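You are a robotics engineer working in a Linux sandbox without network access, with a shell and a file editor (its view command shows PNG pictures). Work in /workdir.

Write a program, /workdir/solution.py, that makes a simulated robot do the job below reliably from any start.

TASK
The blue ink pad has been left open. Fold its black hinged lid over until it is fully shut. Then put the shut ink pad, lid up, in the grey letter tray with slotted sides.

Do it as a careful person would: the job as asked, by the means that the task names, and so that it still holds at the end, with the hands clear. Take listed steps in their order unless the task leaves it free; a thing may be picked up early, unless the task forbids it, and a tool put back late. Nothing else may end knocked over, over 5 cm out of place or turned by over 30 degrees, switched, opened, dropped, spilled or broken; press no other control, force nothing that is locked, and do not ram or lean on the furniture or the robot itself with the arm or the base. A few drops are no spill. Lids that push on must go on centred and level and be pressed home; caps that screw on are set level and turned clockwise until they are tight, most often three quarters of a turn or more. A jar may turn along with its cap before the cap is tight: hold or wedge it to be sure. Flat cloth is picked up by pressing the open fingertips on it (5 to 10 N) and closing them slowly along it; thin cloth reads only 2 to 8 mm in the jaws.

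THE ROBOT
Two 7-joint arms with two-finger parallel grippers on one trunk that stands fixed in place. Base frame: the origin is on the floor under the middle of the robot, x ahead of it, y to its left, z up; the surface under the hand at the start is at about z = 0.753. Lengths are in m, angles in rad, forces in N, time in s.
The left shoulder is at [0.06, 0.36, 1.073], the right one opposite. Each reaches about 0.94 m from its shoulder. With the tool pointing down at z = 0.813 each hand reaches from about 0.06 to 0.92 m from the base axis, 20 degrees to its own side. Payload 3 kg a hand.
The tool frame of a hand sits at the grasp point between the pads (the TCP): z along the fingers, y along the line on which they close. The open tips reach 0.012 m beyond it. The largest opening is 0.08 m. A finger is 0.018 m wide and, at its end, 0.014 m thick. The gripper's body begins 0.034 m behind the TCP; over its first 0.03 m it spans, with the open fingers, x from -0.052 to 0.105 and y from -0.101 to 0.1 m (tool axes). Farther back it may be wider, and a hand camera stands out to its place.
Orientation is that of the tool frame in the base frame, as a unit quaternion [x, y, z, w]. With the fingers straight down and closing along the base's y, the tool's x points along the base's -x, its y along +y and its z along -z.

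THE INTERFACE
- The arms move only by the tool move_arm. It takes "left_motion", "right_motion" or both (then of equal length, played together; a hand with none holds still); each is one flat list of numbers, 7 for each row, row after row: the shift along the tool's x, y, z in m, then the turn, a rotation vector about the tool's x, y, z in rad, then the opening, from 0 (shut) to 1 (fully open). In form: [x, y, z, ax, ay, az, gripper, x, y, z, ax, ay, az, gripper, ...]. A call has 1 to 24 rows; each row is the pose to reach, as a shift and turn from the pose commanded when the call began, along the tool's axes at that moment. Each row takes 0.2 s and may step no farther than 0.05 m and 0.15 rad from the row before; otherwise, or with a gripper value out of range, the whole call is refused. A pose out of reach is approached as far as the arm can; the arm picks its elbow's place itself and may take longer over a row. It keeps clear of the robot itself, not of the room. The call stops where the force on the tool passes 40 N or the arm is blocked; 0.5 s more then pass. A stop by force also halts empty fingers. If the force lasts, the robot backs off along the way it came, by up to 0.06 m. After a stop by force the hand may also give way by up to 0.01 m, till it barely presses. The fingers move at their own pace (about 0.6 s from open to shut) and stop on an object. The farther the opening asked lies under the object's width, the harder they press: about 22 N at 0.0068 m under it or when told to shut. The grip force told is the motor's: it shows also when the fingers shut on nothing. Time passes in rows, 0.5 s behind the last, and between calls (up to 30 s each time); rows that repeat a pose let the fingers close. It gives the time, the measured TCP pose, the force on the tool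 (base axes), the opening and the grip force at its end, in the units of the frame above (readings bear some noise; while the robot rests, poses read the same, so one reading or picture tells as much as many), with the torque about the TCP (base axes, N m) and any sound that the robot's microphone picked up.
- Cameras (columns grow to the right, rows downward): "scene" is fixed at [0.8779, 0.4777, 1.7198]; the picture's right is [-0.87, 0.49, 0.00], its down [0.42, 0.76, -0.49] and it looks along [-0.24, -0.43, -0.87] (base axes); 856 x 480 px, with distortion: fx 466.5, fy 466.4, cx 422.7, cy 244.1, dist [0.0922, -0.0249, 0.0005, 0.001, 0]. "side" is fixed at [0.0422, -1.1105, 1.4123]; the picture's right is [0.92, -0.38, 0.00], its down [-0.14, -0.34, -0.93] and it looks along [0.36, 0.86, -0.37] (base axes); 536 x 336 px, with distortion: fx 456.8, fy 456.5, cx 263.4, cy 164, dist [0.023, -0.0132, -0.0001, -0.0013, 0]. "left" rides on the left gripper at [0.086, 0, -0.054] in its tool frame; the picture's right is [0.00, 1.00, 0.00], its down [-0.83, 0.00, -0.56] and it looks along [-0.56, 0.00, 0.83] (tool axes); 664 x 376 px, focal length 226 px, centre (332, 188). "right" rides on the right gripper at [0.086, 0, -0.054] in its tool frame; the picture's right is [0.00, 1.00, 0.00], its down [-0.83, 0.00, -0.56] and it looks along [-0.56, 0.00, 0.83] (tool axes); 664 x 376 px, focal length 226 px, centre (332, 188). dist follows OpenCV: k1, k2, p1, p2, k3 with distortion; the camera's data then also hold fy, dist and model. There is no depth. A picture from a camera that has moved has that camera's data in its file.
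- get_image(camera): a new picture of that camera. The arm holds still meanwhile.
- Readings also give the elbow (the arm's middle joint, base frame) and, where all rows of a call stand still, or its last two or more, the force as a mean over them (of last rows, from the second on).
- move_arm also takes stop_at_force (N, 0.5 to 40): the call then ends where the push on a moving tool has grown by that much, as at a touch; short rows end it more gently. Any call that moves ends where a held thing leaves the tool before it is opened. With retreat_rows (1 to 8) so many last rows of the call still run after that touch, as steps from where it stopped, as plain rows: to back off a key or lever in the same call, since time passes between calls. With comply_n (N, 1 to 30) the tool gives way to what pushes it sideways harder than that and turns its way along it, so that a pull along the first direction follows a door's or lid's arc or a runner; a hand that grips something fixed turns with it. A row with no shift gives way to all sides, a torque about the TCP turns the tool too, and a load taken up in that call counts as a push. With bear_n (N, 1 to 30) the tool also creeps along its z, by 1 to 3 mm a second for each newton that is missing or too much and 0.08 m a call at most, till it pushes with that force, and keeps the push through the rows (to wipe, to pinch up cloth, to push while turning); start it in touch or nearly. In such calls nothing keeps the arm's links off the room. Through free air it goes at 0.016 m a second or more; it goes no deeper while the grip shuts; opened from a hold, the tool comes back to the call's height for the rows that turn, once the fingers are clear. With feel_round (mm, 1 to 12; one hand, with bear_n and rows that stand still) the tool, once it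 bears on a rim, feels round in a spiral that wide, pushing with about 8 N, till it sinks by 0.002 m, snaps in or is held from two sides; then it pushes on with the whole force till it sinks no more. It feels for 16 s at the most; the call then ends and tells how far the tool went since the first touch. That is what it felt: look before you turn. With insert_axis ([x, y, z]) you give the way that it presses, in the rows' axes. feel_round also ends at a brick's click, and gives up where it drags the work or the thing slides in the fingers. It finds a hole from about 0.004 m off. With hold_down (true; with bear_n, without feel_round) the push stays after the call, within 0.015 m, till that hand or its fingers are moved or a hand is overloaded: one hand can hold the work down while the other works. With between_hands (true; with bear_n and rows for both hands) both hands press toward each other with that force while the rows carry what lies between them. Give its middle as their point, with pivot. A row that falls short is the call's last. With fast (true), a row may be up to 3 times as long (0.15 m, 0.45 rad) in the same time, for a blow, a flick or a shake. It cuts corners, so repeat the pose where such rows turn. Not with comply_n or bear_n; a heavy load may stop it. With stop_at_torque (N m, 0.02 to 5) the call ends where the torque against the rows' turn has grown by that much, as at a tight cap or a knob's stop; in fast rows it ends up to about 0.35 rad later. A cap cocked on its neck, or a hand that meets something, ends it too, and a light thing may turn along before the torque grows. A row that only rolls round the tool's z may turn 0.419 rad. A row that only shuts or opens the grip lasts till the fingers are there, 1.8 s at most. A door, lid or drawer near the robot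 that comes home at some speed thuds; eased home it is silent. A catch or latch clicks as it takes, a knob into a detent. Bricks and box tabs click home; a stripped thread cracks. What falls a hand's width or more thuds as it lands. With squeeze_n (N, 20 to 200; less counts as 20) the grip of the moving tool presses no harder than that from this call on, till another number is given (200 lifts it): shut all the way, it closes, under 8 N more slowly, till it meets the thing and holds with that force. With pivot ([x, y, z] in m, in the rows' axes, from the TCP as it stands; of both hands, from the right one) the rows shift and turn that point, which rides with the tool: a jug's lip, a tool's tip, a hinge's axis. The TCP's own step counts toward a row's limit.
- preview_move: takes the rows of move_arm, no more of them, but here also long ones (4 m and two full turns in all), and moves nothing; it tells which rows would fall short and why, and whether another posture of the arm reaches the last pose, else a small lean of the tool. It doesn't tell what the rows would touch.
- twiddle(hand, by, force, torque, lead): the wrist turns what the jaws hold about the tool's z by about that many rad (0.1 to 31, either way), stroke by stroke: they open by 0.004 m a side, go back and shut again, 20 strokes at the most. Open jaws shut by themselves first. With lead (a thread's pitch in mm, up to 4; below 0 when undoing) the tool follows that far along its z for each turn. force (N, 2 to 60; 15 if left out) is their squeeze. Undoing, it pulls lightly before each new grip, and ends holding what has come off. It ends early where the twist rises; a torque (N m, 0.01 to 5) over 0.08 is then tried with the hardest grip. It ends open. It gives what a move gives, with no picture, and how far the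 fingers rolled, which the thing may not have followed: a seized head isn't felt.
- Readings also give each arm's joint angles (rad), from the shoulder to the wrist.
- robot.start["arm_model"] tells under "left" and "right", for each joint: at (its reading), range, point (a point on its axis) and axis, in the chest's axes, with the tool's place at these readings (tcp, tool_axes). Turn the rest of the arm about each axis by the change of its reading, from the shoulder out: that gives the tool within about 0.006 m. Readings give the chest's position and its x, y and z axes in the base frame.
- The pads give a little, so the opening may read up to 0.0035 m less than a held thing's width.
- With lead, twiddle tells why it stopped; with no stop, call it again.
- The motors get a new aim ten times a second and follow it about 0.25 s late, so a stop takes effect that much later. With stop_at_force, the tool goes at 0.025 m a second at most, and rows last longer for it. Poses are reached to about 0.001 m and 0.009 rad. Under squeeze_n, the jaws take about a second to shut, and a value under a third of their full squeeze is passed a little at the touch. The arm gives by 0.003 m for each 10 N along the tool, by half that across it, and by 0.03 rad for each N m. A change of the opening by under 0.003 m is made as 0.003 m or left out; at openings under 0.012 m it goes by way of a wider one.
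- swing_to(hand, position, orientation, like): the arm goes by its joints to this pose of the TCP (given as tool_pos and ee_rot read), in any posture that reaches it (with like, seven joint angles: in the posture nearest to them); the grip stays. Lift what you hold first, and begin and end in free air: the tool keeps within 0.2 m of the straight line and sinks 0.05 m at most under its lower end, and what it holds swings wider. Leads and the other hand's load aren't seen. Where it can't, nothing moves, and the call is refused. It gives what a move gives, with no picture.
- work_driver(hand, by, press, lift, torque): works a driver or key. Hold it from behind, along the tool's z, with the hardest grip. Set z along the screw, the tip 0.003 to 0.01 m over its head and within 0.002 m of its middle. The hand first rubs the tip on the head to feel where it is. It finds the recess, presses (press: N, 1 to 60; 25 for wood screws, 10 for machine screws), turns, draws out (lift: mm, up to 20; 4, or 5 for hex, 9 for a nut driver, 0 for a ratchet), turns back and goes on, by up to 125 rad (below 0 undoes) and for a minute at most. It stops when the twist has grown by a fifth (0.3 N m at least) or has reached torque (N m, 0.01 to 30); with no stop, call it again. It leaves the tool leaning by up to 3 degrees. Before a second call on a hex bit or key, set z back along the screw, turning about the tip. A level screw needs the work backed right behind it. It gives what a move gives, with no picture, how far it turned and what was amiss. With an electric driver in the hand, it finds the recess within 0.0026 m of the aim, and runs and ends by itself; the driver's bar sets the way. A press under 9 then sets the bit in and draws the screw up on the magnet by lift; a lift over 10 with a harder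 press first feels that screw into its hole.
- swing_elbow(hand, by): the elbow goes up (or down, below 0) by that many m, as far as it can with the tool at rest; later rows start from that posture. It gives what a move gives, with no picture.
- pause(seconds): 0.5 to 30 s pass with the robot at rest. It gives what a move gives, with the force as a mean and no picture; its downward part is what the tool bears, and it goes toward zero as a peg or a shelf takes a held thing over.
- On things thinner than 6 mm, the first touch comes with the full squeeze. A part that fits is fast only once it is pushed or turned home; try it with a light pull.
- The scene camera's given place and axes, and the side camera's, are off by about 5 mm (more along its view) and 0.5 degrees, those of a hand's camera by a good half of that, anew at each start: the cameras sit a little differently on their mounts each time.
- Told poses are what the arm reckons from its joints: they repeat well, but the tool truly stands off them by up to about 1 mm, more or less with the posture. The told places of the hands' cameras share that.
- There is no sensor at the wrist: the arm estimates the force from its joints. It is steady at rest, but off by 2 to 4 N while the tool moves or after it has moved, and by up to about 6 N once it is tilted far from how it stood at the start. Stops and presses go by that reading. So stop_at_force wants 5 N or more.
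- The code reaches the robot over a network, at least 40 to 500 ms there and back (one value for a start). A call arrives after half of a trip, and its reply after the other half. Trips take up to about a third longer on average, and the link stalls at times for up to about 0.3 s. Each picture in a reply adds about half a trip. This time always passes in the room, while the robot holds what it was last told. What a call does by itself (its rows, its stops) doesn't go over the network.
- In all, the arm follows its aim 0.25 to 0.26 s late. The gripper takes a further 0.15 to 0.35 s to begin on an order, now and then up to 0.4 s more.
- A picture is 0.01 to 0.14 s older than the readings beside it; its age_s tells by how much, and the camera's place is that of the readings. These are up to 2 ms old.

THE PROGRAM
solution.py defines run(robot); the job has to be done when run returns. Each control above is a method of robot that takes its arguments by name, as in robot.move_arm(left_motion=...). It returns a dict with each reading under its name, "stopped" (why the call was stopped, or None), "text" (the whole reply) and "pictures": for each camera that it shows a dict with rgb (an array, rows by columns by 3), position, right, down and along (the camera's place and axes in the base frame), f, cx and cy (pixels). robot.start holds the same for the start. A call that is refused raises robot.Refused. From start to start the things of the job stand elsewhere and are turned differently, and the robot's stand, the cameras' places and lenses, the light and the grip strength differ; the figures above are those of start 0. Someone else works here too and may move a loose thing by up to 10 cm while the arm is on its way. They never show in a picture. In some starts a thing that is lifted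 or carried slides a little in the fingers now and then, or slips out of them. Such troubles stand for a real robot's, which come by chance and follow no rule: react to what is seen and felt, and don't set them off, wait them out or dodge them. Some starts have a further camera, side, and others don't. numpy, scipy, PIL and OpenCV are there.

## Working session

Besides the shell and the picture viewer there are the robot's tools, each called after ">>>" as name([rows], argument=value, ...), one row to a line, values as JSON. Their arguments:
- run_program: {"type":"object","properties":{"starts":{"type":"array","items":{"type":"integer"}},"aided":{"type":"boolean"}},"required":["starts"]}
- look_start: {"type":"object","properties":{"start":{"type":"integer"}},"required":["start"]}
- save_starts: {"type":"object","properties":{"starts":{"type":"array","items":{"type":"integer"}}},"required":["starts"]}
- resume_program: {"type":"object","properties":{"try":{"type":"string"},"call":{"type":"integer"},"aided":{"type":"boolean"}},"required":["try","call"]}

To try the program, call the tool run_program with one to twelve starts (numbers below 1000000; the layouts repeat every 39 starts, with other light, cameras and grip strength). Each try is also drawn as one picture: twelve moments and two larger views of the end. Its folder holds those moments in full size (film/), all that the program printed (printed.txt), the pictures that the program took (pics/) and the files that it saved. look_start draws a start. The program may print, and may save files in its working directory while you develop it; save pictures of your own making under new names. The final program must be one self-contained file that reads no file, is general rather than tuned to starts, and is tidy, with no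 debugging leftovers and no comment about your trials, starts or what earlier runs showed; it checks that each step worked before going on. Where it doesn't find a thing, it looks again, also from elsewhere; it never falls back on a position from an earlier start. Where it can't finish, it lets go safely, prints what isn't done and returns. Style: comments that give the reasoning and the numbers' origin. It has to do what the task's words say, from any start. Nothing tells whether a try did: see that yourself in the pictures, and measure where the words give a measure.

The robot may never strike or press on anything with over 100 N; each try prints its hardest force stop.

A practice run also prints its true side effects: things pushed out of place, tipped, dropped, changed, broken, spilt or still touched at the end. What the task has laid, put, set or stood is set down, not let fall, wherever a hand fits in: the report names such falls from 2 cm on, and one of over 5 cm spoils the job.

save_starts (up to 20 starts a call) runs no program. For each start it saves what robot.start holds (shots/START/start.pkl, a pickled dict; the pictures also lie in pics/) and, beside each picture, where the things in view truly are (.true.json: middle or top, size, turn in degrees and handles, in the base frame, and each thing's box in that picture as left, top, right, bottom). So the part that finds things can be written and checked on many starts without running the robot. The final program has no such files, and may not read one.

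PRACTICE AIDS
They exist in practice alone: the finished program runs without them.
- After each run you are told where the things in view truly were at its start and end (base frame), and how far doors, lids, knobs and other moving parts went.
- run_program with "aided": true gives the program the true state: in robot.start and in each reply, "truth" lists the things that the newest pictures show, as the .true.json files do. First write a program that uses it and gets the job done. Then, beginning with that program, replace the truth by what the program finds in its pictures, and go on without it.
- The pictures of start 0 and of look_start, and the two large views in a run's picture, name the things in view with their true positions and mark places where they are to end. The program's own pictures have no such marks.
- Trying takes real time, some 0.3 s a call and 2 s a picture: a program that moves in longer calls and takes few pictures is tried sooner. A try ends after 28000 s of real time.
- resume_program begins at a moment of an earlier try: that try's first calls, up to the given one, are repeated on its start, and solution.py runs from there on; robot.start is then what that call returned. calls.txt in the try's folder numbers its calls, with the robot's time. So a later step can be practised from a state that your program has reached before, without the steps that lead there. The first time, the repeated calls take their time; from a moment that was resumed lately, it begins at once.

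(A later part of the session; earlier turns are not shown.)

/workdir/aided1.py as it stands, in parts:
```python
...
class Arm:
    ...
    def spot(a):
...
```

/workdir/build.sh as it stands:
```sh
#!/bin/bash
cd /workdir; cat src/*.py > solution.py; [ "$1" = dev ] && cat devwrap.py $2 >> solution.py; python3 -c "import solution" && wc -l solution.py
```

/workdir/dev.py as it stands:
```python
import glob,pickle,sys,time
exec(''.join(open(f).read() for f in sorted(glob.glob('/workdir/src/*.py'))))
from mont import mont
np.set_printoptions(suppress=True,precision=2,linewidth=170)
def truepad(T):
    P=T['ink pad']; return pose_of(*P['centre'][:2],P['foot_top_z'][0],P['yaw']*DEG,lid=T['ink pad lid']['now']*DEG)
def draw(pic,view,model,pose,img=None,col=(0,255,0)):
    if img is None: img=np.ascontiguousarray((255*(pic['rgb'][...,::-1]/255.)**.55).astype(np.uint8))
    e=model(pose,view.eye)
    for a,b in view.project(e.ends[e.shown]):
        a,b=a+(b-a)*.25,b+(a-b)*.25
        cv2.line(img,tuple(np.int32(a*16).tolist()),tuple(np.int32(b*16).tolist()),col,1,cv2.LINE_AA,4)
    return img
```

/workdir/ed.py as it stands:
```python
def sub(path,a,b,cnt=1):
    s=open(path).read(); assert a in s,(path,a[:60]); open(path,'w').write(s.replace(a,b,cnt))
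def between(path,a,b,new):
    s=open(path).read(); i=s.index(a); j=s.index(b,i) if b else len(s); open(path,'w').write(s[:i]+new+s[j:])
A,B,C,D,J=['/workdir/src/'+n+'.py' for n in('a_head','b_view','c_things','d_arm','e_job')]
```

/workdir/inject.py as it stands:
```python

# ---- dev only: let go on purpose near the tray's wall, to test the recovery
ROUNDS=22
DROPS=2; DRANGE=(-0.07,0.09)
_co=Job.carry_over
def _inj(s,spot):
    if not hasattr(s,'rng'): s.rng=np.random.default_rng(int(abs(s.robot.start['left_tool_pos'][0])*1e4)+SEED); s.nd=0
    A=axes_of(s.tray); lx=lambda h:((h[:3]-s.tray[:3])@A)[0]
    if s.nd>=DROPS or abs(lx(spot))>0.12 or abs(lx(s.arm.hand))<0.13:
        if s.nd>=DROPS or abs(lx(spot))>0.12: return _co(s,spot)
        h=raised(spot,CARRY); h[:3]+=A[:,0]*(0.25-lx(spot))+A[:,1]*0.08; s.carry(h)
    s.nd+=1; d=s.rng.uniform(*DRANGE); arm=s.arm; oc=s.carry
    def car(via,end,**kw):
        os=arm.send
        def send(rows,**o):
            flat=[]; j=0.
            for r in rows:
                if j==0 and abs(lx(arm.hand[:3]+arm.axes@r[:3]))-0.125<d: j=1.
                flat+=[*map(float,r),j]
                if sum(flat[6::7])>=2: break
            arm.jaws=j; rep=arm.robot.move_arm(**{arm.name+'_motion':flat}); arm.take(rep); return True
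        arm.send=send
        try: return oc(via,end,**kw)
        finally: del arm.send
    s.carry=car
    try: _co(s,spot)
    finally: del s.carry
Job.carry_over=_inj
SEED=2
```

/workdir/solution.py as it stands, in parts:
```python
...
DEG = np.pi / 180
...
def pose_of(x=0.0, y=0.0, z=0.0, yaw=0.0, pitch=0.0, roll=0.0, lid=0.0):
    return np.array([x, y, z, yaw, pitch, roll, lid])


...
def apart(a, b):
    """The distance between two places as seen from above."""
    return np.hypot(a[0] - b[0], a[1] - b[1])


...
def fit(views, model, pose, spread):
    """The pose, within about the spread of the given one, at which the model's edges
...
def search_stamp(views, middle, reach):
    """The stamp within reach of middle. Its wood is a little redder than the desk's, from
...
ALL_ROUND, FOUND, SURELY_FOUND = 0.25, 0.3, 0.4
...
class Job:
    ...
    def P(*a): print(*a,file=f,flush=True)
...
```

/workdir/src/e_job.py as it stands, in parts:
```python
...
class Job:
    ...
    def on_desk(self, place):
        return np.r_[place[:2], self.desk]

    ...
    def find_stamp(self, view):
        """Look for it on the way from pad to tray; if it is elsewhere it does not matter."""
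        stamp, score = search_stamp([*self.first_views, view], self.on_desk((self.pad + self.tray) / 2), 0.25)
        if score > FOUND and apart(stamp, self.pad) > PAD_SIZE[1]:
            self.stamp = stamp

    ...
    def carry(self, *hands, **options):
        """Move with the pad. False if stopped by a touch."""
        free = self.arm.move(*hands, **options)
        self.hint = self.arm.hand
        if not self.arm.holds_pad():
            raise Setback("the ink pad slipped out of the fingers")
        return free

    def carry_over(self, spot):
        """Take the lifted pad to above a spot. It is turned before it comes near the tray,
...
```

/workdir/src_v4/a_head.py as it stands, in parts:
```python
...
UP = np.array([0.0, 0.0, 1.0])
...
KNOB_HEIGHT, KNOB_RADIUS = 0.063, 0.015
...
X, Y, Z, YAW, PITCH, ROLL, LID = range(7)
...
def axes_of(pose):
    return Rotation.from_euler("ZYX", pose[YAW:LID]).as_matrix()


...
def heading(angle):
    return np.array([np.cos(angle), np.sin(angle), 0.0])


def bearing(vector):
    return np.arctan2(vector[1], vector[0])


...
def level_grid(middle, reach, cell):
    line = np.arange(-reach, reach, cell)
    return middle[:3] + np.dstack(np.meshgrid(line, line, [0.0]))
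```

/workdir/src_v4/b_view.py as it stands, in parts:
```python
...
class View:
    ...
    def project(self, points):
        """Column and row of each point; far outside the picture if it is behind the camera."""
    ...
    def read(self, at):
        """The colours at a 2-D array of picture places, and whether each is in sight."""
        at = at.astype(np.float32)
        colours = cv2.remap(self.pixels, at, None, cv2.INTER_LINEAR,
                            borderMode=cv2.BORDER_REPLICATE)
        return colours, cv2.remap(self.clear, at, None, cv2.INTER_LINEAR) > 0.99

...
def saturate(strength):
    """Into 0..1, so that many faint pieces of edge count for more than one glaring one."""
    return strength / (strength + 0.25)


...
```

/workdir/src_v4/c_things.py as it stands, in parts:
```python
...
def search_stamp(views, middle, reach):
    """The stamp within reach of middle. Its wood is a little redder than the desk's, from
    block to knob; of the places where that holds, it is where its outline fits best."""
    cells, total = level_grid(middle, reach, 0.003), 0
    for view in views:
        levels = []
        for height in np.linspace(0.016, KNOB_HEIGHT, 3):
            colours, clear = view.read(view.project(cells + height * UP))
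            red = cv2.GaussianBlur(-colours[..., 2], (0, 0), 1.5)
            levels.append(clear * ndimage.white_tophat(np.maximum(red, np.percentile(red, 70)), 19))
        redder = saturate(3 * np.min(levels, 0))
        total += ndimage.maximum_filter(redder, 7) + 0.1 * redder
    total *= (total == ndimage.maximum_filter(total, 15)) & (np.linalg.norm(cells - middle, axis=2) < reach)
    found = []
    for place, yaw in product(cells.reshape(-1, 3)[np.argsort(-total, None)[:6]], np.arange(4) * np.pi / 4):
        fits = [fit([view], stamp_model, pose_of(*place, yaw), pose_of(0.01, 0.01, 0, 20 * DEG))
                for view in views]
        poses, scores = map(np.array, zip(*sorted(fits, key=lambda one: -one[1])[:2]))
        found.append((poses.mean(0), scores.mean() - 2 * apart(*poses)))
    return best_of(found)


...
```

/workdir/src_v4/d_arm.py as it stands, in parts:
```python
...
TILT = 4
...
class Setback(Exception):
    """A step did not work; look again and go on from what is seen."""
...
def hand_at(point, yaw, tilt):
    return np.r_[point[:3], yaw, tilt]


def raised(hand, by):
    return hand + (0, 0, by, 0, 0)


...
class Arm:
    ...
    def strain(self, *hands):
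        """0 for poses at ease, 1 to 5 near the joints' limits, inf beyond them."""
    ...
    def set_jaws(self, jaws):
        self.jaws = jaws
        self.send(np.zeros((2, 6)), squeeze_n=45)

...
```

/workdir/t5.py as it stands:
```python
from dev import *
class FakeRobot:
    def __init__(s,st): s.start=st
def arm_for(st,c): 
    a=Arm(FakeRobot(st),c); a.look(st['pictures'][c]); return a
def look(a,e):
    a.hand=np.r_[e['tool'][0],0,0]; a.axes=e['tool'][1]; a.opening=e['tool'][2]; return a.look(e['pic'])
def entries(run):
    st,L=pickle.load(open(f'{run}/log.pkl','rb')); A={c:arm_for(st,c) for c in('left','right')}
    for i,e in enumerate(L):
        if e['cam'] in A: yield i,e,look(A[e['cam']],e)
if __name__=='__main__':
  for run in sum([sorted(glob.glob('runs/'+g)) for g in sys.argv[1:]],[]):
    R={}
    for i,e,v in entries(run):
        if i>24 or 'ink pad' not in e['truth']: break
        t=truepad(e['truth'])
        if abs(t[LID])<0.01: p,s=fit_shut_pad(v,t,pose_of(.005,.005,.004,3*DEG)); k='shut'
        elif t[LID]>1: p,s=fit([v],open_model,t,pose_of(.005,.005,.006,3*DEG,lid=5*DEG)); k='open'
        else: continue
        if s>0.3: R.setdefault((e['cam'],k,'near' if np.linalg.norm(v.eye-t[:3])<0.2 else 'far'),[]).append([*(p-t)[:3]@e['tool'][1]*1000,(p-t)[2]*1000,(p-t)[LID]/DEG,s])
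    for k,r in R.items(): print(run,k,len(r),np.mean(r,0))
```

>>> run_program(starts=[100], aided=true)

```text
start 100: the program ran to its end; ended at 128 s after 55 calls; force stops 0; side effects: none; picture: runs/022_start100/film.png
truly, at the start (base frame, m): ink pad lid middle [0.364, -0.115, 0.792], turned to 125.2 degrees (shut 0.0, open 178.0); ink pad middle [0.367, -0.178, 0.762], turned 3.0 degrees; letter tray top [0.851, 0.217, 0.759], turned -170.0 degrees; rubber stamp middle [0.535, 0.165, 0.794], turned -93.0 degrees; loose job slip middle [0.566, 0.037, 0.756], its own corners [[0.524, 0.087, 0.755], [0.533, -0.018, 0.755], [0.607, -0.012, 0.755], [0.598, 0.093, 0.756]], 100% lying open; slip pad middle [0.667, 0.079, 0.759], turned -78.0 degrees; loose order slip middle [0.647, 0.284, 0.756], its own corners [[0.604, 0.331, 0.755], [0.618, 0.227, 0.755], [0.691, 0.236, 0.755], [0.677, 0.341, 0.755]], 100% lying open; white tub middle [0.693, -0.406, 0.805], turned -169.0 degrees; paper scrap middle [0.555, -0.296, 0.758], turned -173.0 degrees; pen middle [0.578, -0.193, 0.76], turned -98.0 degrees; eraser middle [0.689, -0.245, 0.761], turned -153.0 degrees; pencil middle [0.618, -0.198, 0.759], turned -89.0 degrees; letter tray middle [0.851, 0.217, 0.788], turned -170.0 degrees; paper scrap middle [0.773, -0.27, 0.757], turned -133.0 degrees; hand brush middle [0.745, -0.539, 0.773], turned -173.0 degrees; punch lever middle [0.877, -0.037, 0.81], turned to -0.0 degrees (shut 0.0, open 17.0)
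truly, at the end (base frame, m): ink pad lid middle [0.87, 0.222, 0.776], turned to -0.0 degrees (shut 0.0, open 178.0); ink pad middle [0.87, 0.222, 0.766], turned 10.0 degrees; letter tray top [0.852, 0.217, 0.759], turned -170.0 degrees; letter tray middle [0.852, 0.217, 0.788], turned -170.0 degrees; loose order slip middle [0.647, 0.284, 0.756], its own corners [[0.604, 0.331, 0.755], [0.618, 0.227, 0.755], [0.691, 0.236, 0.755], [0.677, 0.341, 0.755]], 100% lying open; slip pad middle [0.667, 0.079, 0.759], turned -78.0 degrees; rubber stamp middle [0.535, 0.165, 0.794], turned -93.0 degrees; punch lever middle [0.877, -0.037, 0.81], turned to -0.0 degrees (shut 0.0, open 17.0); punch pins middle [0.887, -0.036, 0.789], slid to -0.0 (shut 0.0, open 0.009); hole punch middle [0.878, -0.037, 0.775], turned -81.0 degrees; loose job slip middle [0.566, 0.037, 0.756], its own corners [[0.524, 0.087, 0.755], [0.533, -0.018, 0.755], [0.607, -0.012, 0.755], [0.598, 0.093, 0.756]], 100% lying open; glue stick middle [0.992, -0.124, 0.804], turned -173.0 degrees; marker pen middle [0.845, -0.202, 0.764], turned -158.0 degrees
truly, parts that move: ink pad lid turns from 0 (shut) to 178 (open) degrees: 125.2 at the start, -0 to 125.2 on the way, -0 at the end; punch lever turns from 0 (shut) to 17 (open) degrees: -0 at the start, -0 to -0 on the way, -0 at the end; punch pins slides from 0 (shut) to 9 (open) mm: -0 at the start, -0 to -0 on the way, -0 at the end
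Looking again: the ink pad slipped out of the fingers.
Looking again: the ink pad slipped out of the fingers.
Done: the ink pad is shut and set down in the letter tray.
```

```bash
cd /workdir && grep -E '^(>>|!!|<<)|PIC' runs/022_start100/out.txt | cut -c1-110 | tail -32; cat > inject2.py <<'E'

# ---- dev only: let the pad fall at an end of the tray, to test the dragging
ROUNDS=14
_pit=Job.put_in_tray
def _inj(s,hold,spot):
    if hasattr(s,'rng'): return _pit(s,hold,spot)
    s.rng=r=np.random.default_rng(int(abs(s.robot.start['left_tool_pos'][0])*1e4)+1); A=axes_of(s.tray); sg=-np.sign(s.tray[:3]@A[:,0])
    for k in range(999):
        p=s.tray[:3]+A@(sg*r.uniform(0.0,.05),r.uniform(.085,.118)*(1 if k<500 else -1),0); h=hand_at(np.r_[p[:2],spot[Z]],spot[YAW]+r.normal()*.12,spot[TILT])
        if np.isfinite(s.arm.strain(raised(h,0.06))): break
    s.carry_over(h); s.carry(raised(h,0.06),step=.01); s.arm.set_jaws(1.0); raise Setback('injected')
Job.put_in_tray=_inj
E
./build.sh dev inject2.py
```

```text
3 PIC 0 left TRUE [0.367, -0.178] z0.755 y3.0 t0 lid125.2
>> fold_lid
5 PIC 1 left TRUE [0.367, -0.178] z0.755 y3.0 t0 lid125.2
8 PIC 2 left TRUE [0.367, -0.181] z0.755 y3.0 t0 lid91.9
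13 PIC 3 left TRUE [0.368, -0.183] z0.755 y3.0 t0 lid-0.0
>> plan_move
<< plan left tilt 33 ahead 0.00 (0.8514 0.2145 0.7758 9.2 33.0) True
>> pick_up
16 PIC 4 left TRUE [0.368, -0.183] z0.755 y3.0 t0 lid-0.0
>> put_in_tray
!! put_in_tray Setback('the ink pad slipped out of the fingers')
24 PIC 5 left TRUE [0.673, 0.098] z0.763 y9.0 t0 lid-0.0
26 PIC 6 left TRUE [0.673, 0.098] z0.763 y9.0 t0 lid-0.0
>> plan_move
<< plan left tilt 33 ahead 0.00 (0.8514 0.2145 0.7758 9.2 33.0) True
>> pick_up
29 PIC 7 left TRUE [0.673, 0.098] z0.763 y9.0 t0 lid-0.0
>> put_in_tray
!! put_in_tray Setback('the ink pad slipped out of the fingers')
37 PIC 8 left TRUE [0.772, 0.144] z0.759 y10.0 t41 lid-0.0
>> plan_move
<< plan left tilt 0 ahead 0.00 (0.8662 0.2169 0.7759 9.2 40.0) True
>> pick_up
40 PIC 9 left TRUE [0.772, 0.144] z0.759 y10.0 t41 lid-0.0
>> put_in_tray
47 PIC 10 left TRUE [0.868, 0.217] z0.887 y10.0 t0 lid-0.0
>> put_down
55 PIC 11 left TRUE [0.87, 0.222] z0.759 y10.0 t0 lid-0.0
1469 solution.py
```

>>> run_program(starts=[100,85,83,88], aided=true)

```text
start 100: the program ran to its end; ended at 126 s after 50 calls; force stops 0; side effects: none; picture: runs/023_start100/film.png
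truly, at the start (base frame, m): ink pad lid middle [0.364, -0.115, 0.792], turned to 125.2 degrees (shut 0.0, open 178.0); ink pad middle [0.367, -0.178, 0.762], turned 3.0 degrees; letter tray top [0.851, 0.217, 0.759], turned -170.0 degrees; rubber stamp middle [0.535, 0.165, 0.794], turned -93.0 degrees; loose job slip middle [0.566, 0.037, 0.756], its own corners [[0.524, 0.087, 0.755], [0.533, -0.018, 0.755], [0.607, -0.012, 0.755], [0.598, 0.093, 0.756]], 100% lying open; slip pad middle [0.667, 0.079, 0.759], turned -78.0 degrees; loose order slip middle [0.647, 0.284, 0.756], its own corners [[0.604, 0.331, 0.755], [0.618, 0.227, 0.755], [0.691, 0.236, 0.755], [0.677, 0.341, 0.755]], 100% lying open; white tub middle [0.693, -0.406, 0.805], turned -169.0 degrees; paper scrap middle [0.555, -0.296, 0.758], turned -173.0 degrees; pen middle [0.578, -0.193, 0.76], turned -98.0 degrees; eraser middle [0.689, -0.245, 0.761], turned -153.0 degrees; pencil middle [0.618, -0.198, 0.759], turned -89.0 degrees; letter tray middle [0.851, 0.217, 0.788], turned -170.0 degrees; paper scrap middle [0.773, -0.27, 0.757], turned -133.0 degrees; hand brush middle [0.745, -0.539, 0.773], turned -173.0 degrees; punch lever middle [0.877, -0.037, 0.81], turned to -0.0 degrees (shut 0.0, open 17.0)
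truly, at the end (base frame, m): ink pad lid middle [0.851, 0.239, 0.776], turned to -0.0 degrees (shut 0.0, open 178.0); ink pad middle [0.851, 0.239, 0.766], turned 9.0 degrees; letter tray top [0.851, 0.217, 0.759], turned -170.0 degrees; letter tray middle [0.851, 0.217, 0.788], turned -170.0 degrees; loose order slip middle [0.647, 0.284, 0.756], its own corners [[0.604, 0.331, 0.755], [0.618, 0.227, 0.755], [0.691, 0.236, 0.755], [0.677, 0.341, 0.755]], 100% lying open; slip pad middle [0.667, 0.079, 0.759], turned -78.0 degrees; rubber stamp middle [0.535, 0.165, 0.794], turned -93.0 degrees; punch lever middle [0.877, -0.037, 0.81], turned to -0.0 degrees (shut 0.0, open 17.0); loose job slip middle [0.566, 0.037, 0.756], its own corners [[0.524, 0.087, 0.755], [0.533, -0.018, 0.755], [0.607, -0.012, 0.755], [0.598, 0.093, 0.756]], 100% lying open; hole punch middle [0.878, -0.037, 0.775], turned -81.0 degrees; glue stick middle [0.992, -0.124, 0.804], turned -173.0 degrees
truly, parts that move: ink pad lid turns from 0 (shut) to 178 (open) degrees: 125.2 at the start, -0 to 125.2 on the way, -0 at the end; punch lever turns from 0 (shut) to 17 (open) degrees: -0 at the start, -0 to -0 on the way, -0 at the end
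Looking again: injected.
Done: the ink pad is shut and set down in the letter tray.

start 85: the program ran to its end; ended at 158 s after 60 calls; force stops 0; side effects: none; picture: runs/023_start85/film.png
truly, at the start (base frame, m): ink pad lid middle [0.45, -0.167, 0.783], turned to 125.2 degrees (shut 0.0, open 178.0); ink pad middle [0.39, -0.145, 0.754], turned -110.0 degrees; letter tray top [0.859, 0.217, 0.751], turned -170.0 degrees; rubber stamp middle [0.542, 0.166, 0.786], turned -93.0 degrees; loose job slip middle [0.572, 0.038, 0.748], its own corners [[0.531, 0.088, 0.747], [0.54, -0.017, 0.747], [0.613, -0.011, 0.747], [0.605, 0.093, 0.747]], 100% lying open; slip pad middle [0.673, 0.08, 0.751], turned -78.0 degrees; loose order slip middle [0.654, 0.284, 0.748], its own corners [[0.611, 0.331, 0.747], [0.625, 0.227, 0.747], [0.698, 0.237, 0.747], [0.684, 0.341, 0.747]], 100% lying open; paper scrap middle [0.561, -0.295, 0.75], turned -173.0 degrees; white tub middle [0.699, -0.405, 0.797], turned -169.0 degrees; pen middle [0.584, -0.192, 0.752], turned -98.0 degrees; pencil middle [0.625, -0.197, 0.751], turned -89.0 degrees; eraser middle [0.696, -0.244, 0.753], turned -153.0 degrees; letter tray middle [0.859, 0.217, 0.78], turned -170.0 degrees; hand brush middle [0.751, -0.538, 0.765], turned -173.0 degrees; paper scrap middle [0.579, -0.611, 0.749], turned -174.0 degrees; paper scrap middle [0.779, -0.27, 0.749], turned -133.0 degrees
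truly, at the end (base frame, m): ink pad lid middle [0.867, 0.243, 0.768], turned to -0.0 degrees (shut 0.0, open 178.0); ink pad middle [0.867, 0.243, 0.758], turned -172.0 degrees; letter tray top [0.866, 0.223, 0.751], turned -172.0 degrees; letter tray middle [0.866, 0.223, 0.78], turned -172.0 degrees; loose order slip middle [0.654, 0.284, 0.748], its own corners [[0.611, 0.331, 0.747], [0.625, 0.227, 0.747], [0.698, 0.237, 0.747], [0.684, 0.341, 0.747]], 100% lying open; slip pad middle [0.673, 0.08, 0.751], turned -78.0 degrees; rubber stamp middle [0.542, 0.166, 0.786], turned -93.0 degrees; punch lever middle [0.884, -0.037, 0.802], turned to -0.0 degrees (shut 0.0, open 17.0); punch pins middle [0.894, -0.035, 0.78], slid to -0.0 (shut 0.0, open 0.009); loose job slip middle [0.572, 0.038, 0.748], its own corners [[0.531, 0.088, 0.747], [0.54, -0.017, 0.747], [0.613, -0.011, 0.747], [0.605, 0.093, 0.747]], 100% lying open; hole punch middle [0.885, -0.037, 0.767], turned -81.0 degrees; glue stick middle [0.999, -0.124, 0.796], turned -173.0 degrees
truly, parts that move: ink pad lid turns from 0 (shut) to 178 (open) degrees: 125.2 at the start, -0 to 125.2 on the way, -0 at the end; punch lever turns from 0 (shut) to 17 (open) degrees: -0 at the start, -0 to -0 on the way, -0 at the end; punch pins slides from 0 (shut) to 9 (open) mm: -0 at the start, -0 to -0 on the way, -0 at the end
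Looking again: injected.
Done: the ink pad is shut and set down in the letter tray.

start 83: the program ran to its end; ended at 69 s after 27 calls; force stops 0; side effects: ink pad was dropped, not set down; ink pad was let fall 6 cm into its place; picture: runs/023_start83/film.png
truly, at the start (base frame, m): ink pad lid middle [0.397, -0.088, 0.79], turned to 125.2 degrees (shut 0.0, open 178.0); ink pad middle [0.407, -0.151, 0.76], turned 9.0 degrees; letter tray top [0.874, 0.183, 0.757], turned -173.0 degrees; rubber stamp middle [0.557, 0.143, 0.792], turned -96.0 degrees; paper scrap middle [0.558, -0.318, 0.756], turned -176.0 degrees; white tub middle [0.692, -0.433, 0.803], turned -172.0 degrees; pen middle [0.584, -0.216, 0.758], turned -101.0 degrees; pencil middle [0.625, -0.222, 0.757], turned -92.0 degrees; eraser middle [0.694, -0.272, 0.759], turned -156.0 degrees; loose job slip middle [0.582, 0.015, 0.754], its own corners [[0.542, 0.066, 0.753], [0.547, -0.039, 0.753], [0.621, -0.036, 0.753], [0.616, 0.069, 0.754]], 100% lying open; loose order slip middle [0.673, 0.258, 0.754], its own corners [[0.631, 0.306, 0.753], [0.641, 0.202, 0.753], [0.715, 0.209, 0.753], [0.705, 0.314, 0.753]], 100% lying open; slip pad middle [0.684, 0.053, 0.757], turned -81.0 degrees; hand brush middle [0.738, -0.568, 0.771], turned -176.0 degrees; paper scrap middle [0.777, -0.301, 0.755], turned -136.0 degrees; paper scrap middle [0.564, -0.634, 0.755], turned -177.0 degrees; marker pen middle [0.852, -0.235, 0.762], turned -161.0 degrees
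truly, at the end (base frame, m): ink pad lid middle [0.858, 0.072, 0.774], turned to -0.0 degrees (shut 0.0, open 178.0); ink pad middle [0.858, 0.072, 0.764], turned 8.0 degrees; letter tray top [0.874, 0.183, 0.757], turned -173.0 degrees; slip pad middle [0.684, 0.053, 0.757], turned -81.0 degrees; punch lever middle [0.89, -0.072, 0.808], turned to -0.0 degrees (shut 0.0, open 17.0); letter tray middle [0.874, 0.183, 0.786], turned -173.0 degrees; punch pins middle [0.9, -0.071, 0.787], slid to -0.0 (shut 0.0, open 0.009); hole punch middle [0.891, -0.072, 0.773], turned -84.0 degrees; loose job slip middle [0.582, 0.015, 0.754], its own corners [[0.542, 0.066, 0.753], [0.547, -0.039, 0.753], [0.621, -0.036, 0.753], [0.616, 0.069, 0.754]], 100% lying open; rubber stamp middle [0.557, 0.143, 0.792], turned -96.0 degrees; loose order slip middle [0.673, 0.258, 0.754], its own corners [[0.631, 0.306, 0.753], [0.641, 0.202, 0.753], [0.715, 0.209, 0.753], [0.705, 0.314, 0.753]], 100% lying open; glue stick middle [1.002, -0.163, 0.802], turned -176.0 degrees; marker pen middle [0.852, -0.235, 0.762], turned -161.0 degrees; pencil middle [0.625, -0.222, 0.757], turned -92.0 degrees; pen middle [0.584, -0.216, 0.758], turned -101.0 degrees; eraser middle [0.694, -0.272, 0.759], turned -156.0 degrees
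truly, parts that move: ink pad lid turns from 0 (shut) to 178 (open) degrees: 125.2 at the start, -0 to 125.2 on the way, -0 at the end; punch lever turns from 0 (shut) to 17 (open) degrees: -0 at the start, -0 to -0 on the way, -0 at the end; punch pins slides from 0 (shut) to 9 (open) mm: -0 at the start, -0 to -0 on the way, -0 at the end
Looking again: injected.
Not done: the ink pad is not set down in the tray; neither hand gets at the ink pad.

start 88: the program ran to its end; ended at 78 s after 27 calls; force stops 0; side effects: ink pad was dropped, not set down; ink pad was let fall 6 cm into its place; picture: runs/023_start88/film.png
truly, at the start (base frame, m): ink pad lid middle [0.371, -0.213, 0.792], turned to 125.2 degrees (shut 0.0, open 178.0); ink pad middle [0.416, -0.168, 0.762], turned 135.0 degrees; letter tray top [0.884, 0.159, 0.759], turned -175.0 degrees; rubber stamp middle [0.564, 0.133, 0.794], turned -98.0 degrees; paper scrap middle [0.546, -0.329, 0.758], turned -178.0 degrees; white tub middle [0.675, -0.449, 0.806], turned -174.0 degrees; loose job slip middle [0.584, 0.003, 0.756], its own corners [[0.547, 0.056, 0.756], [0.547, -0.049, 0.756], [0.621, -0.049, 0.756], [0.621, 0.056, 0.756]], 100% lying open; pen middle [0.577, -0.227, 0.761], turned -103.0 degrees; slip pad middle [0.688, 0.037, 0.759], turned -83.0 degrees; pencil middle [0.618, -0.236, 0.759], turned -94.0 degrees; loose order slip middle [0.686, 0.242, 0.756], its own corners [[0.646, 0.292, 0.756], [0.651, 0.188, 0.756], [0.725, 0.191, 0.756], [0.72, 0.296, 0.756]], 100% lying open; eraser middle [0.685, -0.288, 0.761], turned -158.0 degrees; hand brush middle [0.716, -0.586, 0.773], turned -178.0 degrees; paper scrap middle [0.539, -0.644, 0.757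], turned -179.0 degrees; paper scrap middle [0.766, -0.32, 0.757], turned -138.0 degrees; letter tray middle [0.884, 0.159, 0.788], turned -175.0 degrees
truly, at the end (base frame, m): ink pad lid middle [0.874, 0.047, 0.776], turned to -0.0 degrees (shut 0.0, open 178.0); ink pad middle [0.874, 0.047, 0.766], turned -170.0 degrees; letter tray top [0.884, 0.159, 0.76], turned -175.0 degrees; slip pad middle [0.688, 0.037, 0.759], turned -83.0 degrees; punch lever middle [0.889, -0.097, 0.811], turned to -0.0 degrees (shut 0.0, open 17.0); letter tray middle [0.884, 0.159, 0.788], turned -175.0 degrees; punch pins middle [0.899, -0.096, 0.789], slid to -0.0 (shut 0.0, open 0.009); hole punch middle [0.89, -0.096, 0.775], turned -86.0 degrees; loose job slip middle [0.584, 0.003, 0.756], its own corners [[0.547, 0.056, 0.756], [0.547, -0.049, 0.756], [0.621, -0.049, 0.756], [0.621, 0.056, 0.756]], 100% lying open; rubber stamp middle [0.564, 0.133, 0.794], turned -98.0 degrees; loose order slip middle [0.686, 0.242, 0.756], its own corners [[0.646, 0.292, 0.756], [0.651, 0.188, 0.756], [0.725, 0.191, 0.756], [0.72, 0.296, 0.756]], 100% lying open; glue stick middle [0.996, -0.192, 0.804], turned -178.0 degrees; marker pen middle [0.844, -0.258, 0.765], turned -163.0 degrees; pencil middle [0.618, -0.236, 0.759], turned -94.0 degrees; pen middle [0.577, -0.227, 0.761], turned -103.0 degrees; eraser middle [0.685, -0.288, 0.761], turned -158.0 degrees
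truly, parts that move: ink pad lid turns from 0 (shut) to 178 (open) degrees: 125.2 at the start, -0 to 125.2 on the way, -0 at the end; punch lever turns from 0 (shut) to 17 (open) degrees: -0 at the start, -0 to -0 on the way, -0 at the end; punch pins slides from 0 (shut) to 9 (open) mm: -0 at the start, -0 to -0 on the way, -0 at the end
Looking again: injected.
Not done: the ink pad is not set down in the tray; neither hand gets at the ink pad.
```

```bash
cd /workdir; ./build.sh; cat > t32.py <<'E'
from t5 import *
import solution as S
from multiprocessing import Pool
def job(run):
    try: st,L=pickle.load(open(f'{run}/log.pkl','rb'))
    except Exception: return None
    j=Job(FakeRobot(st)); A={a.name:a for a in j.arms}; T=L[0]['truth']
    if 'rubber stamp' not in T or L[0]['cam'] not in A: return None
    tt=pose_of(*T['letter tray']['top'],T['letter tray']['yaw']*DEG); t=truepad(T); v=look(A[L[0]['cam']],L[0]); c=np.array(T['rubber stamp']['centre'])
    V=[*j.first_views,v]; p,s=search_stamp(V,np.r_[(t+tt)[:2]/2,t[2]],.25)
    if apart(p,c)<.03 and s>FOUND: return 'ok'
    q,sq=search_stamp(V,np.r_[c[:2],t[2]],.03)
    F=[fit([w],stamp_model,pose_of(*c[:2],t[2],T['rubber stamp']['yaw']*DEG),pose_of(.01,.01,0,20*DEG))[1] for w in V]
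    return f'\n{run} found {p[:2]} {s:.2f} true {c[:2]} near: {q[:2]} {sq:.2f} views {np.round(F,2)} pad {t[:2]} tray {tt[:2]}\n'
if __name__=='__main__':
    cv2.setNumThreads(1)
    R={r.split('start')[1]:r for r in sorted(glob.glob('runs/01[3-9]*')+glob.glob('runs/02*'))}
    with Pool(2) as P: print(' '.join(filter(None,P.map(job,R.values(),1))))
E
time python3 -W ignore t32.py
```

```text
1407 solution.pymultiprocessing.pool.RemoteTraceback: 
"""
Traceback (most recent call last):
  File "/workdir/t32.py", line 7, in job
    j=Job(FakeRobot(st)); A={a.name:a for a in j.arms}; T=L[0]['truth']
  File "<string>", line 876, in __init__
KeyError: 'scene'
"""

The above exception was the direct cause of the following exception:

Traceback (most recent call last):
  File "/workdir/t32.py", line 18, in <module>
    with Pool(2) as P: print(' '.join(filter(None,P.map(job,R.values(),1))))
                                                  ~~~~~^^^^^^^^^^^^^^^^^^
KeyError: 'scene'

real	0m31.222s
user	0m59.439s
sys	0m1.909s
```

```bash
cd /workdir && sed -i "s#runs/01\[3-9\]\*#runs/01[3-7]*#" t32.py && sed -i "s#    j=Job(FakeRobot(st));#    if 'scene' not in st.get('pictures',{}) or not L: return None\n    j=Job(FakeRobot(st));#" t32.py && time python3 -W ignore t32.py
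```

```text
ok ok ok ok ok ok ok ok ok ok ok ok ok ok ok 
runs/014_start21 found [0.53 0.1 ] 0.36 true [0.53 0.07] near: [0.53 0.07] 0.54 views [0.47 0.6  0.58 0.  ] pad [ 0.36 -0.11] tray [0.85 0.08]
 ok ok ok ok ok ok ok ok ok ok 
runs/017_start55 found [ 0.8  -0.38] 0.38 true [ 0.58 -0.05] near: [ 0.58 -0.05] 0.60 views [0.63 0.46 0.47 0.66] pad [ 0.41 -0.34] tray [ 0.9  -0.07]
 
runs/017_start58 found [0.93 0.18] 0.44 true [0.58 0.15] near: [0.59 0.15] 0.44 views [0.44 0.49 0.43 0.31] pad [ 0.62 -0.1 ] tray [0.81 0.37]
 ok ok ok ok ok ok ok 
runs/020_start133 found [ 0.86 -0.29] 0.47 true [ 0.58 -0.05] near: [ 0.57 -0.08] 0.30 views [0.47 0.48 0.45 0.47] pad [ 0.41 -0.34] tray [ 0.9  -0.07]
 ok ok ok ok ok ok ok
real	0m32.768s
user	1m2.232s
sys	0m2.062s
```

```bash
cd /workdir && sed -i 's/np.argsort(-total, None)\[:6\]/np.argsort(-total, None)[:16]/' src/c_things.py && ./build.sh && time python3 -W ignore t32.py
```

```text
1407 solution.py
ok ok ok ok ok ok ok ok ok ok ok ok ok ok 
runs/014_start20 found [ 0.72 -0.04] 0.41 true [0.54 0.03] near: [0.54 0.03] 0.43 views [0.05 0.46 0.45 0.43] pad [ 0.37 -0.09] tray [0.86 0.03]
 
runs/014_start21 found [0.5  0.01] 0.42 true [0.53 0.07] near: [0.53 0.07] 0.54 views [0.47 0.6  0.58 0.  ] pad [ 0.36 -0.11] tray [0.85 0.08]
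 ok ok ok ok ok ok ok ok 
runs/017_start42 found [ 0.91 -0.11] 0.43 true [0.65 0.14] near: [0.64 0.15] 0.42 views [0.42 0.46 0.44 0.  ] pad [ 0.66 -0.19] tray [0.89 0.35]
 ok 
runs/017_start55 found [ 0.77 -0.25] 0.40 true [ 0.58 -0.05] near: [ 0.58 -0.04] 0.61 views [0.63 0.46 0.47 0.66] pad [ 0.41 -0.34] tray [ 0.9  -0.07]
 
runs/017_start58 found [0.93 0.18] 0.44 true [0.58 0.15] near: [0.59 0.15] 0.44 views [0.44 0.49 0.43 0.31] pad [ 0.62 -0.1 ] tray [0.81 0.37]
 ok ok ok ok ok ok ok 
runs/020_start133 found [ 0.86 -0.29] 0.47 true [ 0.58 -0.05] near: [ 0.59 -0.06] 0.32 views [0.47 0.48 0.45 0.47] pad [ 0.41 -0.34] tray [ 0.9  -0.07]
 ok ok ok ok ok ok ok
real	1m8.735s
user	2m13.762s
sys	0m1.958s
```

```bash
cd /workdir && sed -i 's/np.argsort(-total, None)\[:16\]/np.argsort(-total, None)[:6]/' src/c_things.py && ./build.sh && cat > t33.py <<'E'
from t5 import *
rows=[]
for run in ('014_start21','017_start55','017_start58','020_start133'):
    st,L=pickle.load(open(f'runs/{run}/log.pkl','rb'))
    j=Job(FakeRobot(st)); A={a.name:a for a in j.arms}; T=L[0]['truth']
    t=truepad(T); v=look(A[L[0]['cam']],L[0]); c=np.array(T['rubber stamp']['centre']); ims=[]
    for w,p in zip([*j.first_views,v],[st['pictures'][k] for k in('scene','left','right')]+[L[0]['pic']]):
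        cells=level_grid(np.r_[c[:2],t[2]+.04],.12,.001); at=np.float32(w.project(cells))
        ims.append((255*(cv2.remap(np.ascontiguousarray(p['rgb'][...,::-1]),at,None,cv2.INTER_LINEAR)/255.)**.7).astype(np.uint8))
    rows.append(np.hstack(ims))
cv2.imwrite('v/a.png',np.vstack(rows))
E
python3 -W ignore t33.py
```

```text
1407 solution.py
```

View /workdir/v/a.png

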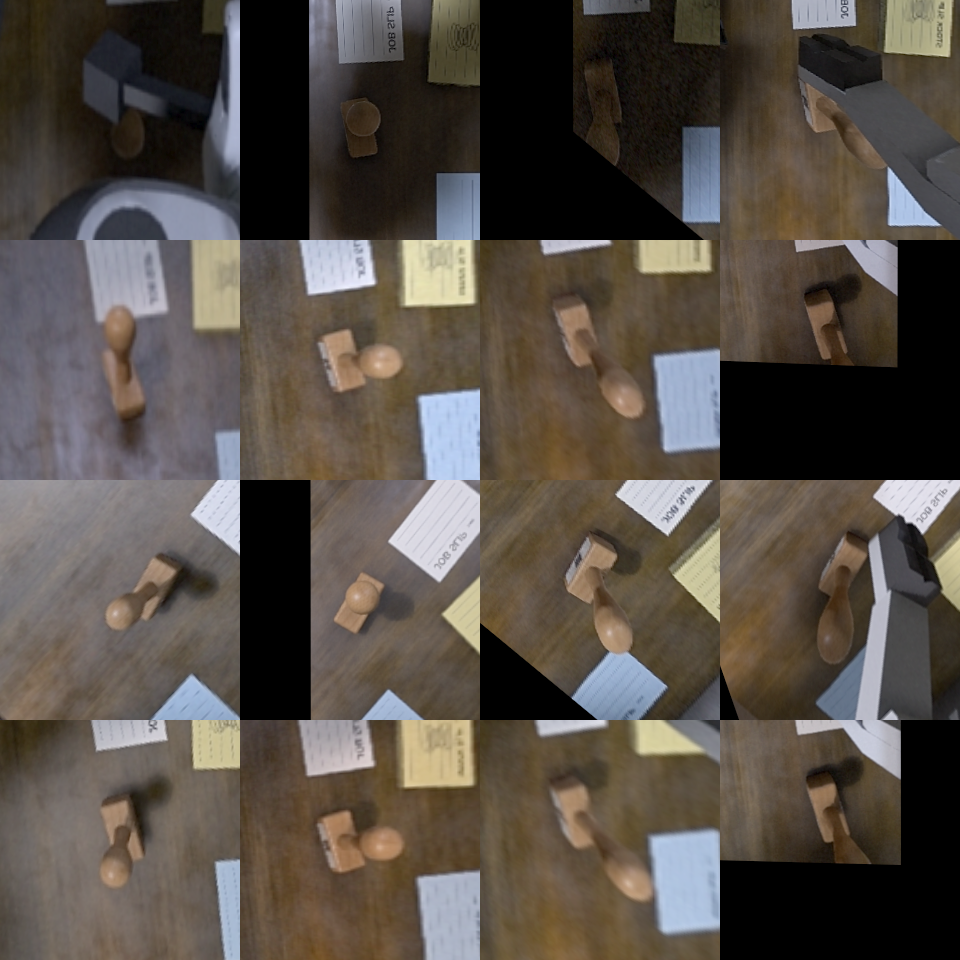

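```bash
cd /workdir && cat > t34.py <<'E'
from t5 import *
from multiprocessing import Pool
def cands(views,middle,reach,w):
    cells, total = level_grid(middle, reach, 0.003), 0
    for view in views:
        levels = []
        for height in np.linspace(0.016, KNOB_HEIGHT, 3):
            colours, clear = view.read(view.project(cells + height * UP))
            red = cv2.GaussianBlur(w*np.minimum(colours[...,0],0.7)-colours[..., 2], (0, 0), 1.5)
            levels.append(clear * ndimage.white_tophat(np.maximum(red, np.percentile(red, 70)), 19))
        redder = saturate(3 * np.min(levels, 0))
        total += ndimage.maximum_filter(redder, 7) + 0.1 * redder
    total *= (total == ndimage.maximum_filter(total, 15)) & (np.linalg.norm(cells - middle, axis=2) < reach)
    i=np.argsort(-total, None)[:6]
    return cells.reshape(-1, 3)[i],total.ravel()[i]
def job(run):
    try: st,L=pickle.load(open(f'{run}/log.pkl','rb'))
    except Exception: return None
    if 'scene' not in st.get('pictures',{}) or not L: return None
    j=Job(FakeRobot(st)); A={a.name:a for a in j.arms}; T=L[0]['truth']
    if 'rubber stamp' not in T or L[0]['cam'] not in A: return None
    tt=pose_of(*T['letter tray']['top'],T['letter tray']['yaw']*DEG); t=truepad(T); v=look(A[L[0]['cam']],L[0]); c=np.array(T['rubber stamp']['centre'])
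    V=[*j.first_views,v]; o=[]
    for w in (0,.06,.12,.2,.3):
        P,S=cands(V,np.r_[(t+tt)[:2]/2,t[2]],.25,w); o.append(next((i for i,p in enumerate(P) if apart(p,c)<.02),9))
    return o
if __name__=='__main__':
    cv2.setNumThreads(1)
    R={r.split('start')[1]:r for r in sorted(glob.glob('runs/01[3-7]*')+glob.glob('runs/02*'))}
    with Pool(2) as P: O=np.array(list(filter(None,P.map(job,R.values(),1))))
    for r in O.T: print(''.join(map(str,r)))
E
time python3 -W ignore t34.py
```

```text
0190009100009099900011200090901120001000001
0000009100009091100010100010000121001000000
0000909100000902100000000090000131001000000
0000009100101003100010000010000199000000000
9005000090109059005010000090910030000000000
real	0m15.913s
user	0m28.384s
sys	0m2.567s
```

```bash
cd /workdir && python3 - <<'E'
from ed import *
sub(C,'''Its wood is a little redder than the desk's, from
    block to knob; of the places where that holds, it is where its outline fits best."""''','''Its wood is a little redder or lighter than the desk's,
    from block to knob; of the places where that holds, it is where its outline fits best."""''')
sub(C,'''            red = cv2.GaussianBlur(-colours[..., 2], (0, 0), 1.5)
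''','''            red = cv2.GaussianBlur(0.08 * np.minimum(colours[..., 0], 0.7) - colours[..., 2], (0, 0), 1.5)
''')
E
./build.sh;  python3 -W ignore t32.py
```

```text
1407 solution.py
ok ok ok ok ok ok ok ok ok ok ok ok ok ok ok ok ok ok ok ok ok ok 
runs/016_start27 found [0.97 0.11] 0.39 true [0.6  0.09] near: [0.6  0.09] 0.42 views [0.36 0.46 0.42 0.  ] pad [ 0.65 -0.24] tray [0.83 0.31]
 ok ok ok ok 
runs/017_start58 found [0.93 0.18] 0.44 true [0.58 0.15] near: [0.59 0.15] 0.43 views [0.44 0.49 0.43 0.31] pad [ 0.62 -0.1 ] tray [0.81 0.37]
 ok ok ok ok ok ok ok 
runs/020_start133 found [ 0.86 -0.29] 0.47 true [ 0.58 -0.05] near: [ 0.58 -0.04] 0.46 views [0.47 0.48 0.45 0.47] pad [ 0.41 -0.34] tray [ 0.9  -0.07]
 ok ok ok ok ok ok ok
```

```bash
cd /workdir && python3 - <<'E'
from ed import *
sub(J,'''        """Look for it on the way from pad to tray; if it is elsewhere it does not matter."""
        stamp, score = search_stamp([*self.first_views, view], self.on_desk((self.pad + self.tray) / 2), 0.25)
''','''        """Look for it on the way from pad to tray and to the robot's side of that, where
        the hand's body passes; if it is elsewhere it does not matter."""
        middle = self.on_desk((self.pad + self.tray) / 2)
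        stamp, score = search_stamp([*self.first_views, view], middle - 0.08 * heading(bearing(middle)), 0.25)
''')
E
sed -i 's#np.r_\[(t+tt)\[:2\]/2,t\[2\]\],.25)#np.r_[(t+tt)[:2]/2,t[2]]-.08*heading(bearing(t+tt)),.25)#' t32.py; ./build.sh;  python3 -W ignore t32.py; ./build.sh dev inject.py
```

```text
1409 solution.py
ok ok ok ok ok ok ok ok ok ok ok ok ok ok ok ok ok ok ok ok ok ok ok ok ok ok ok ok ok ok ok ok ok ok ok ok ok ok ok ok ok ok ok
1488 solution.py
```

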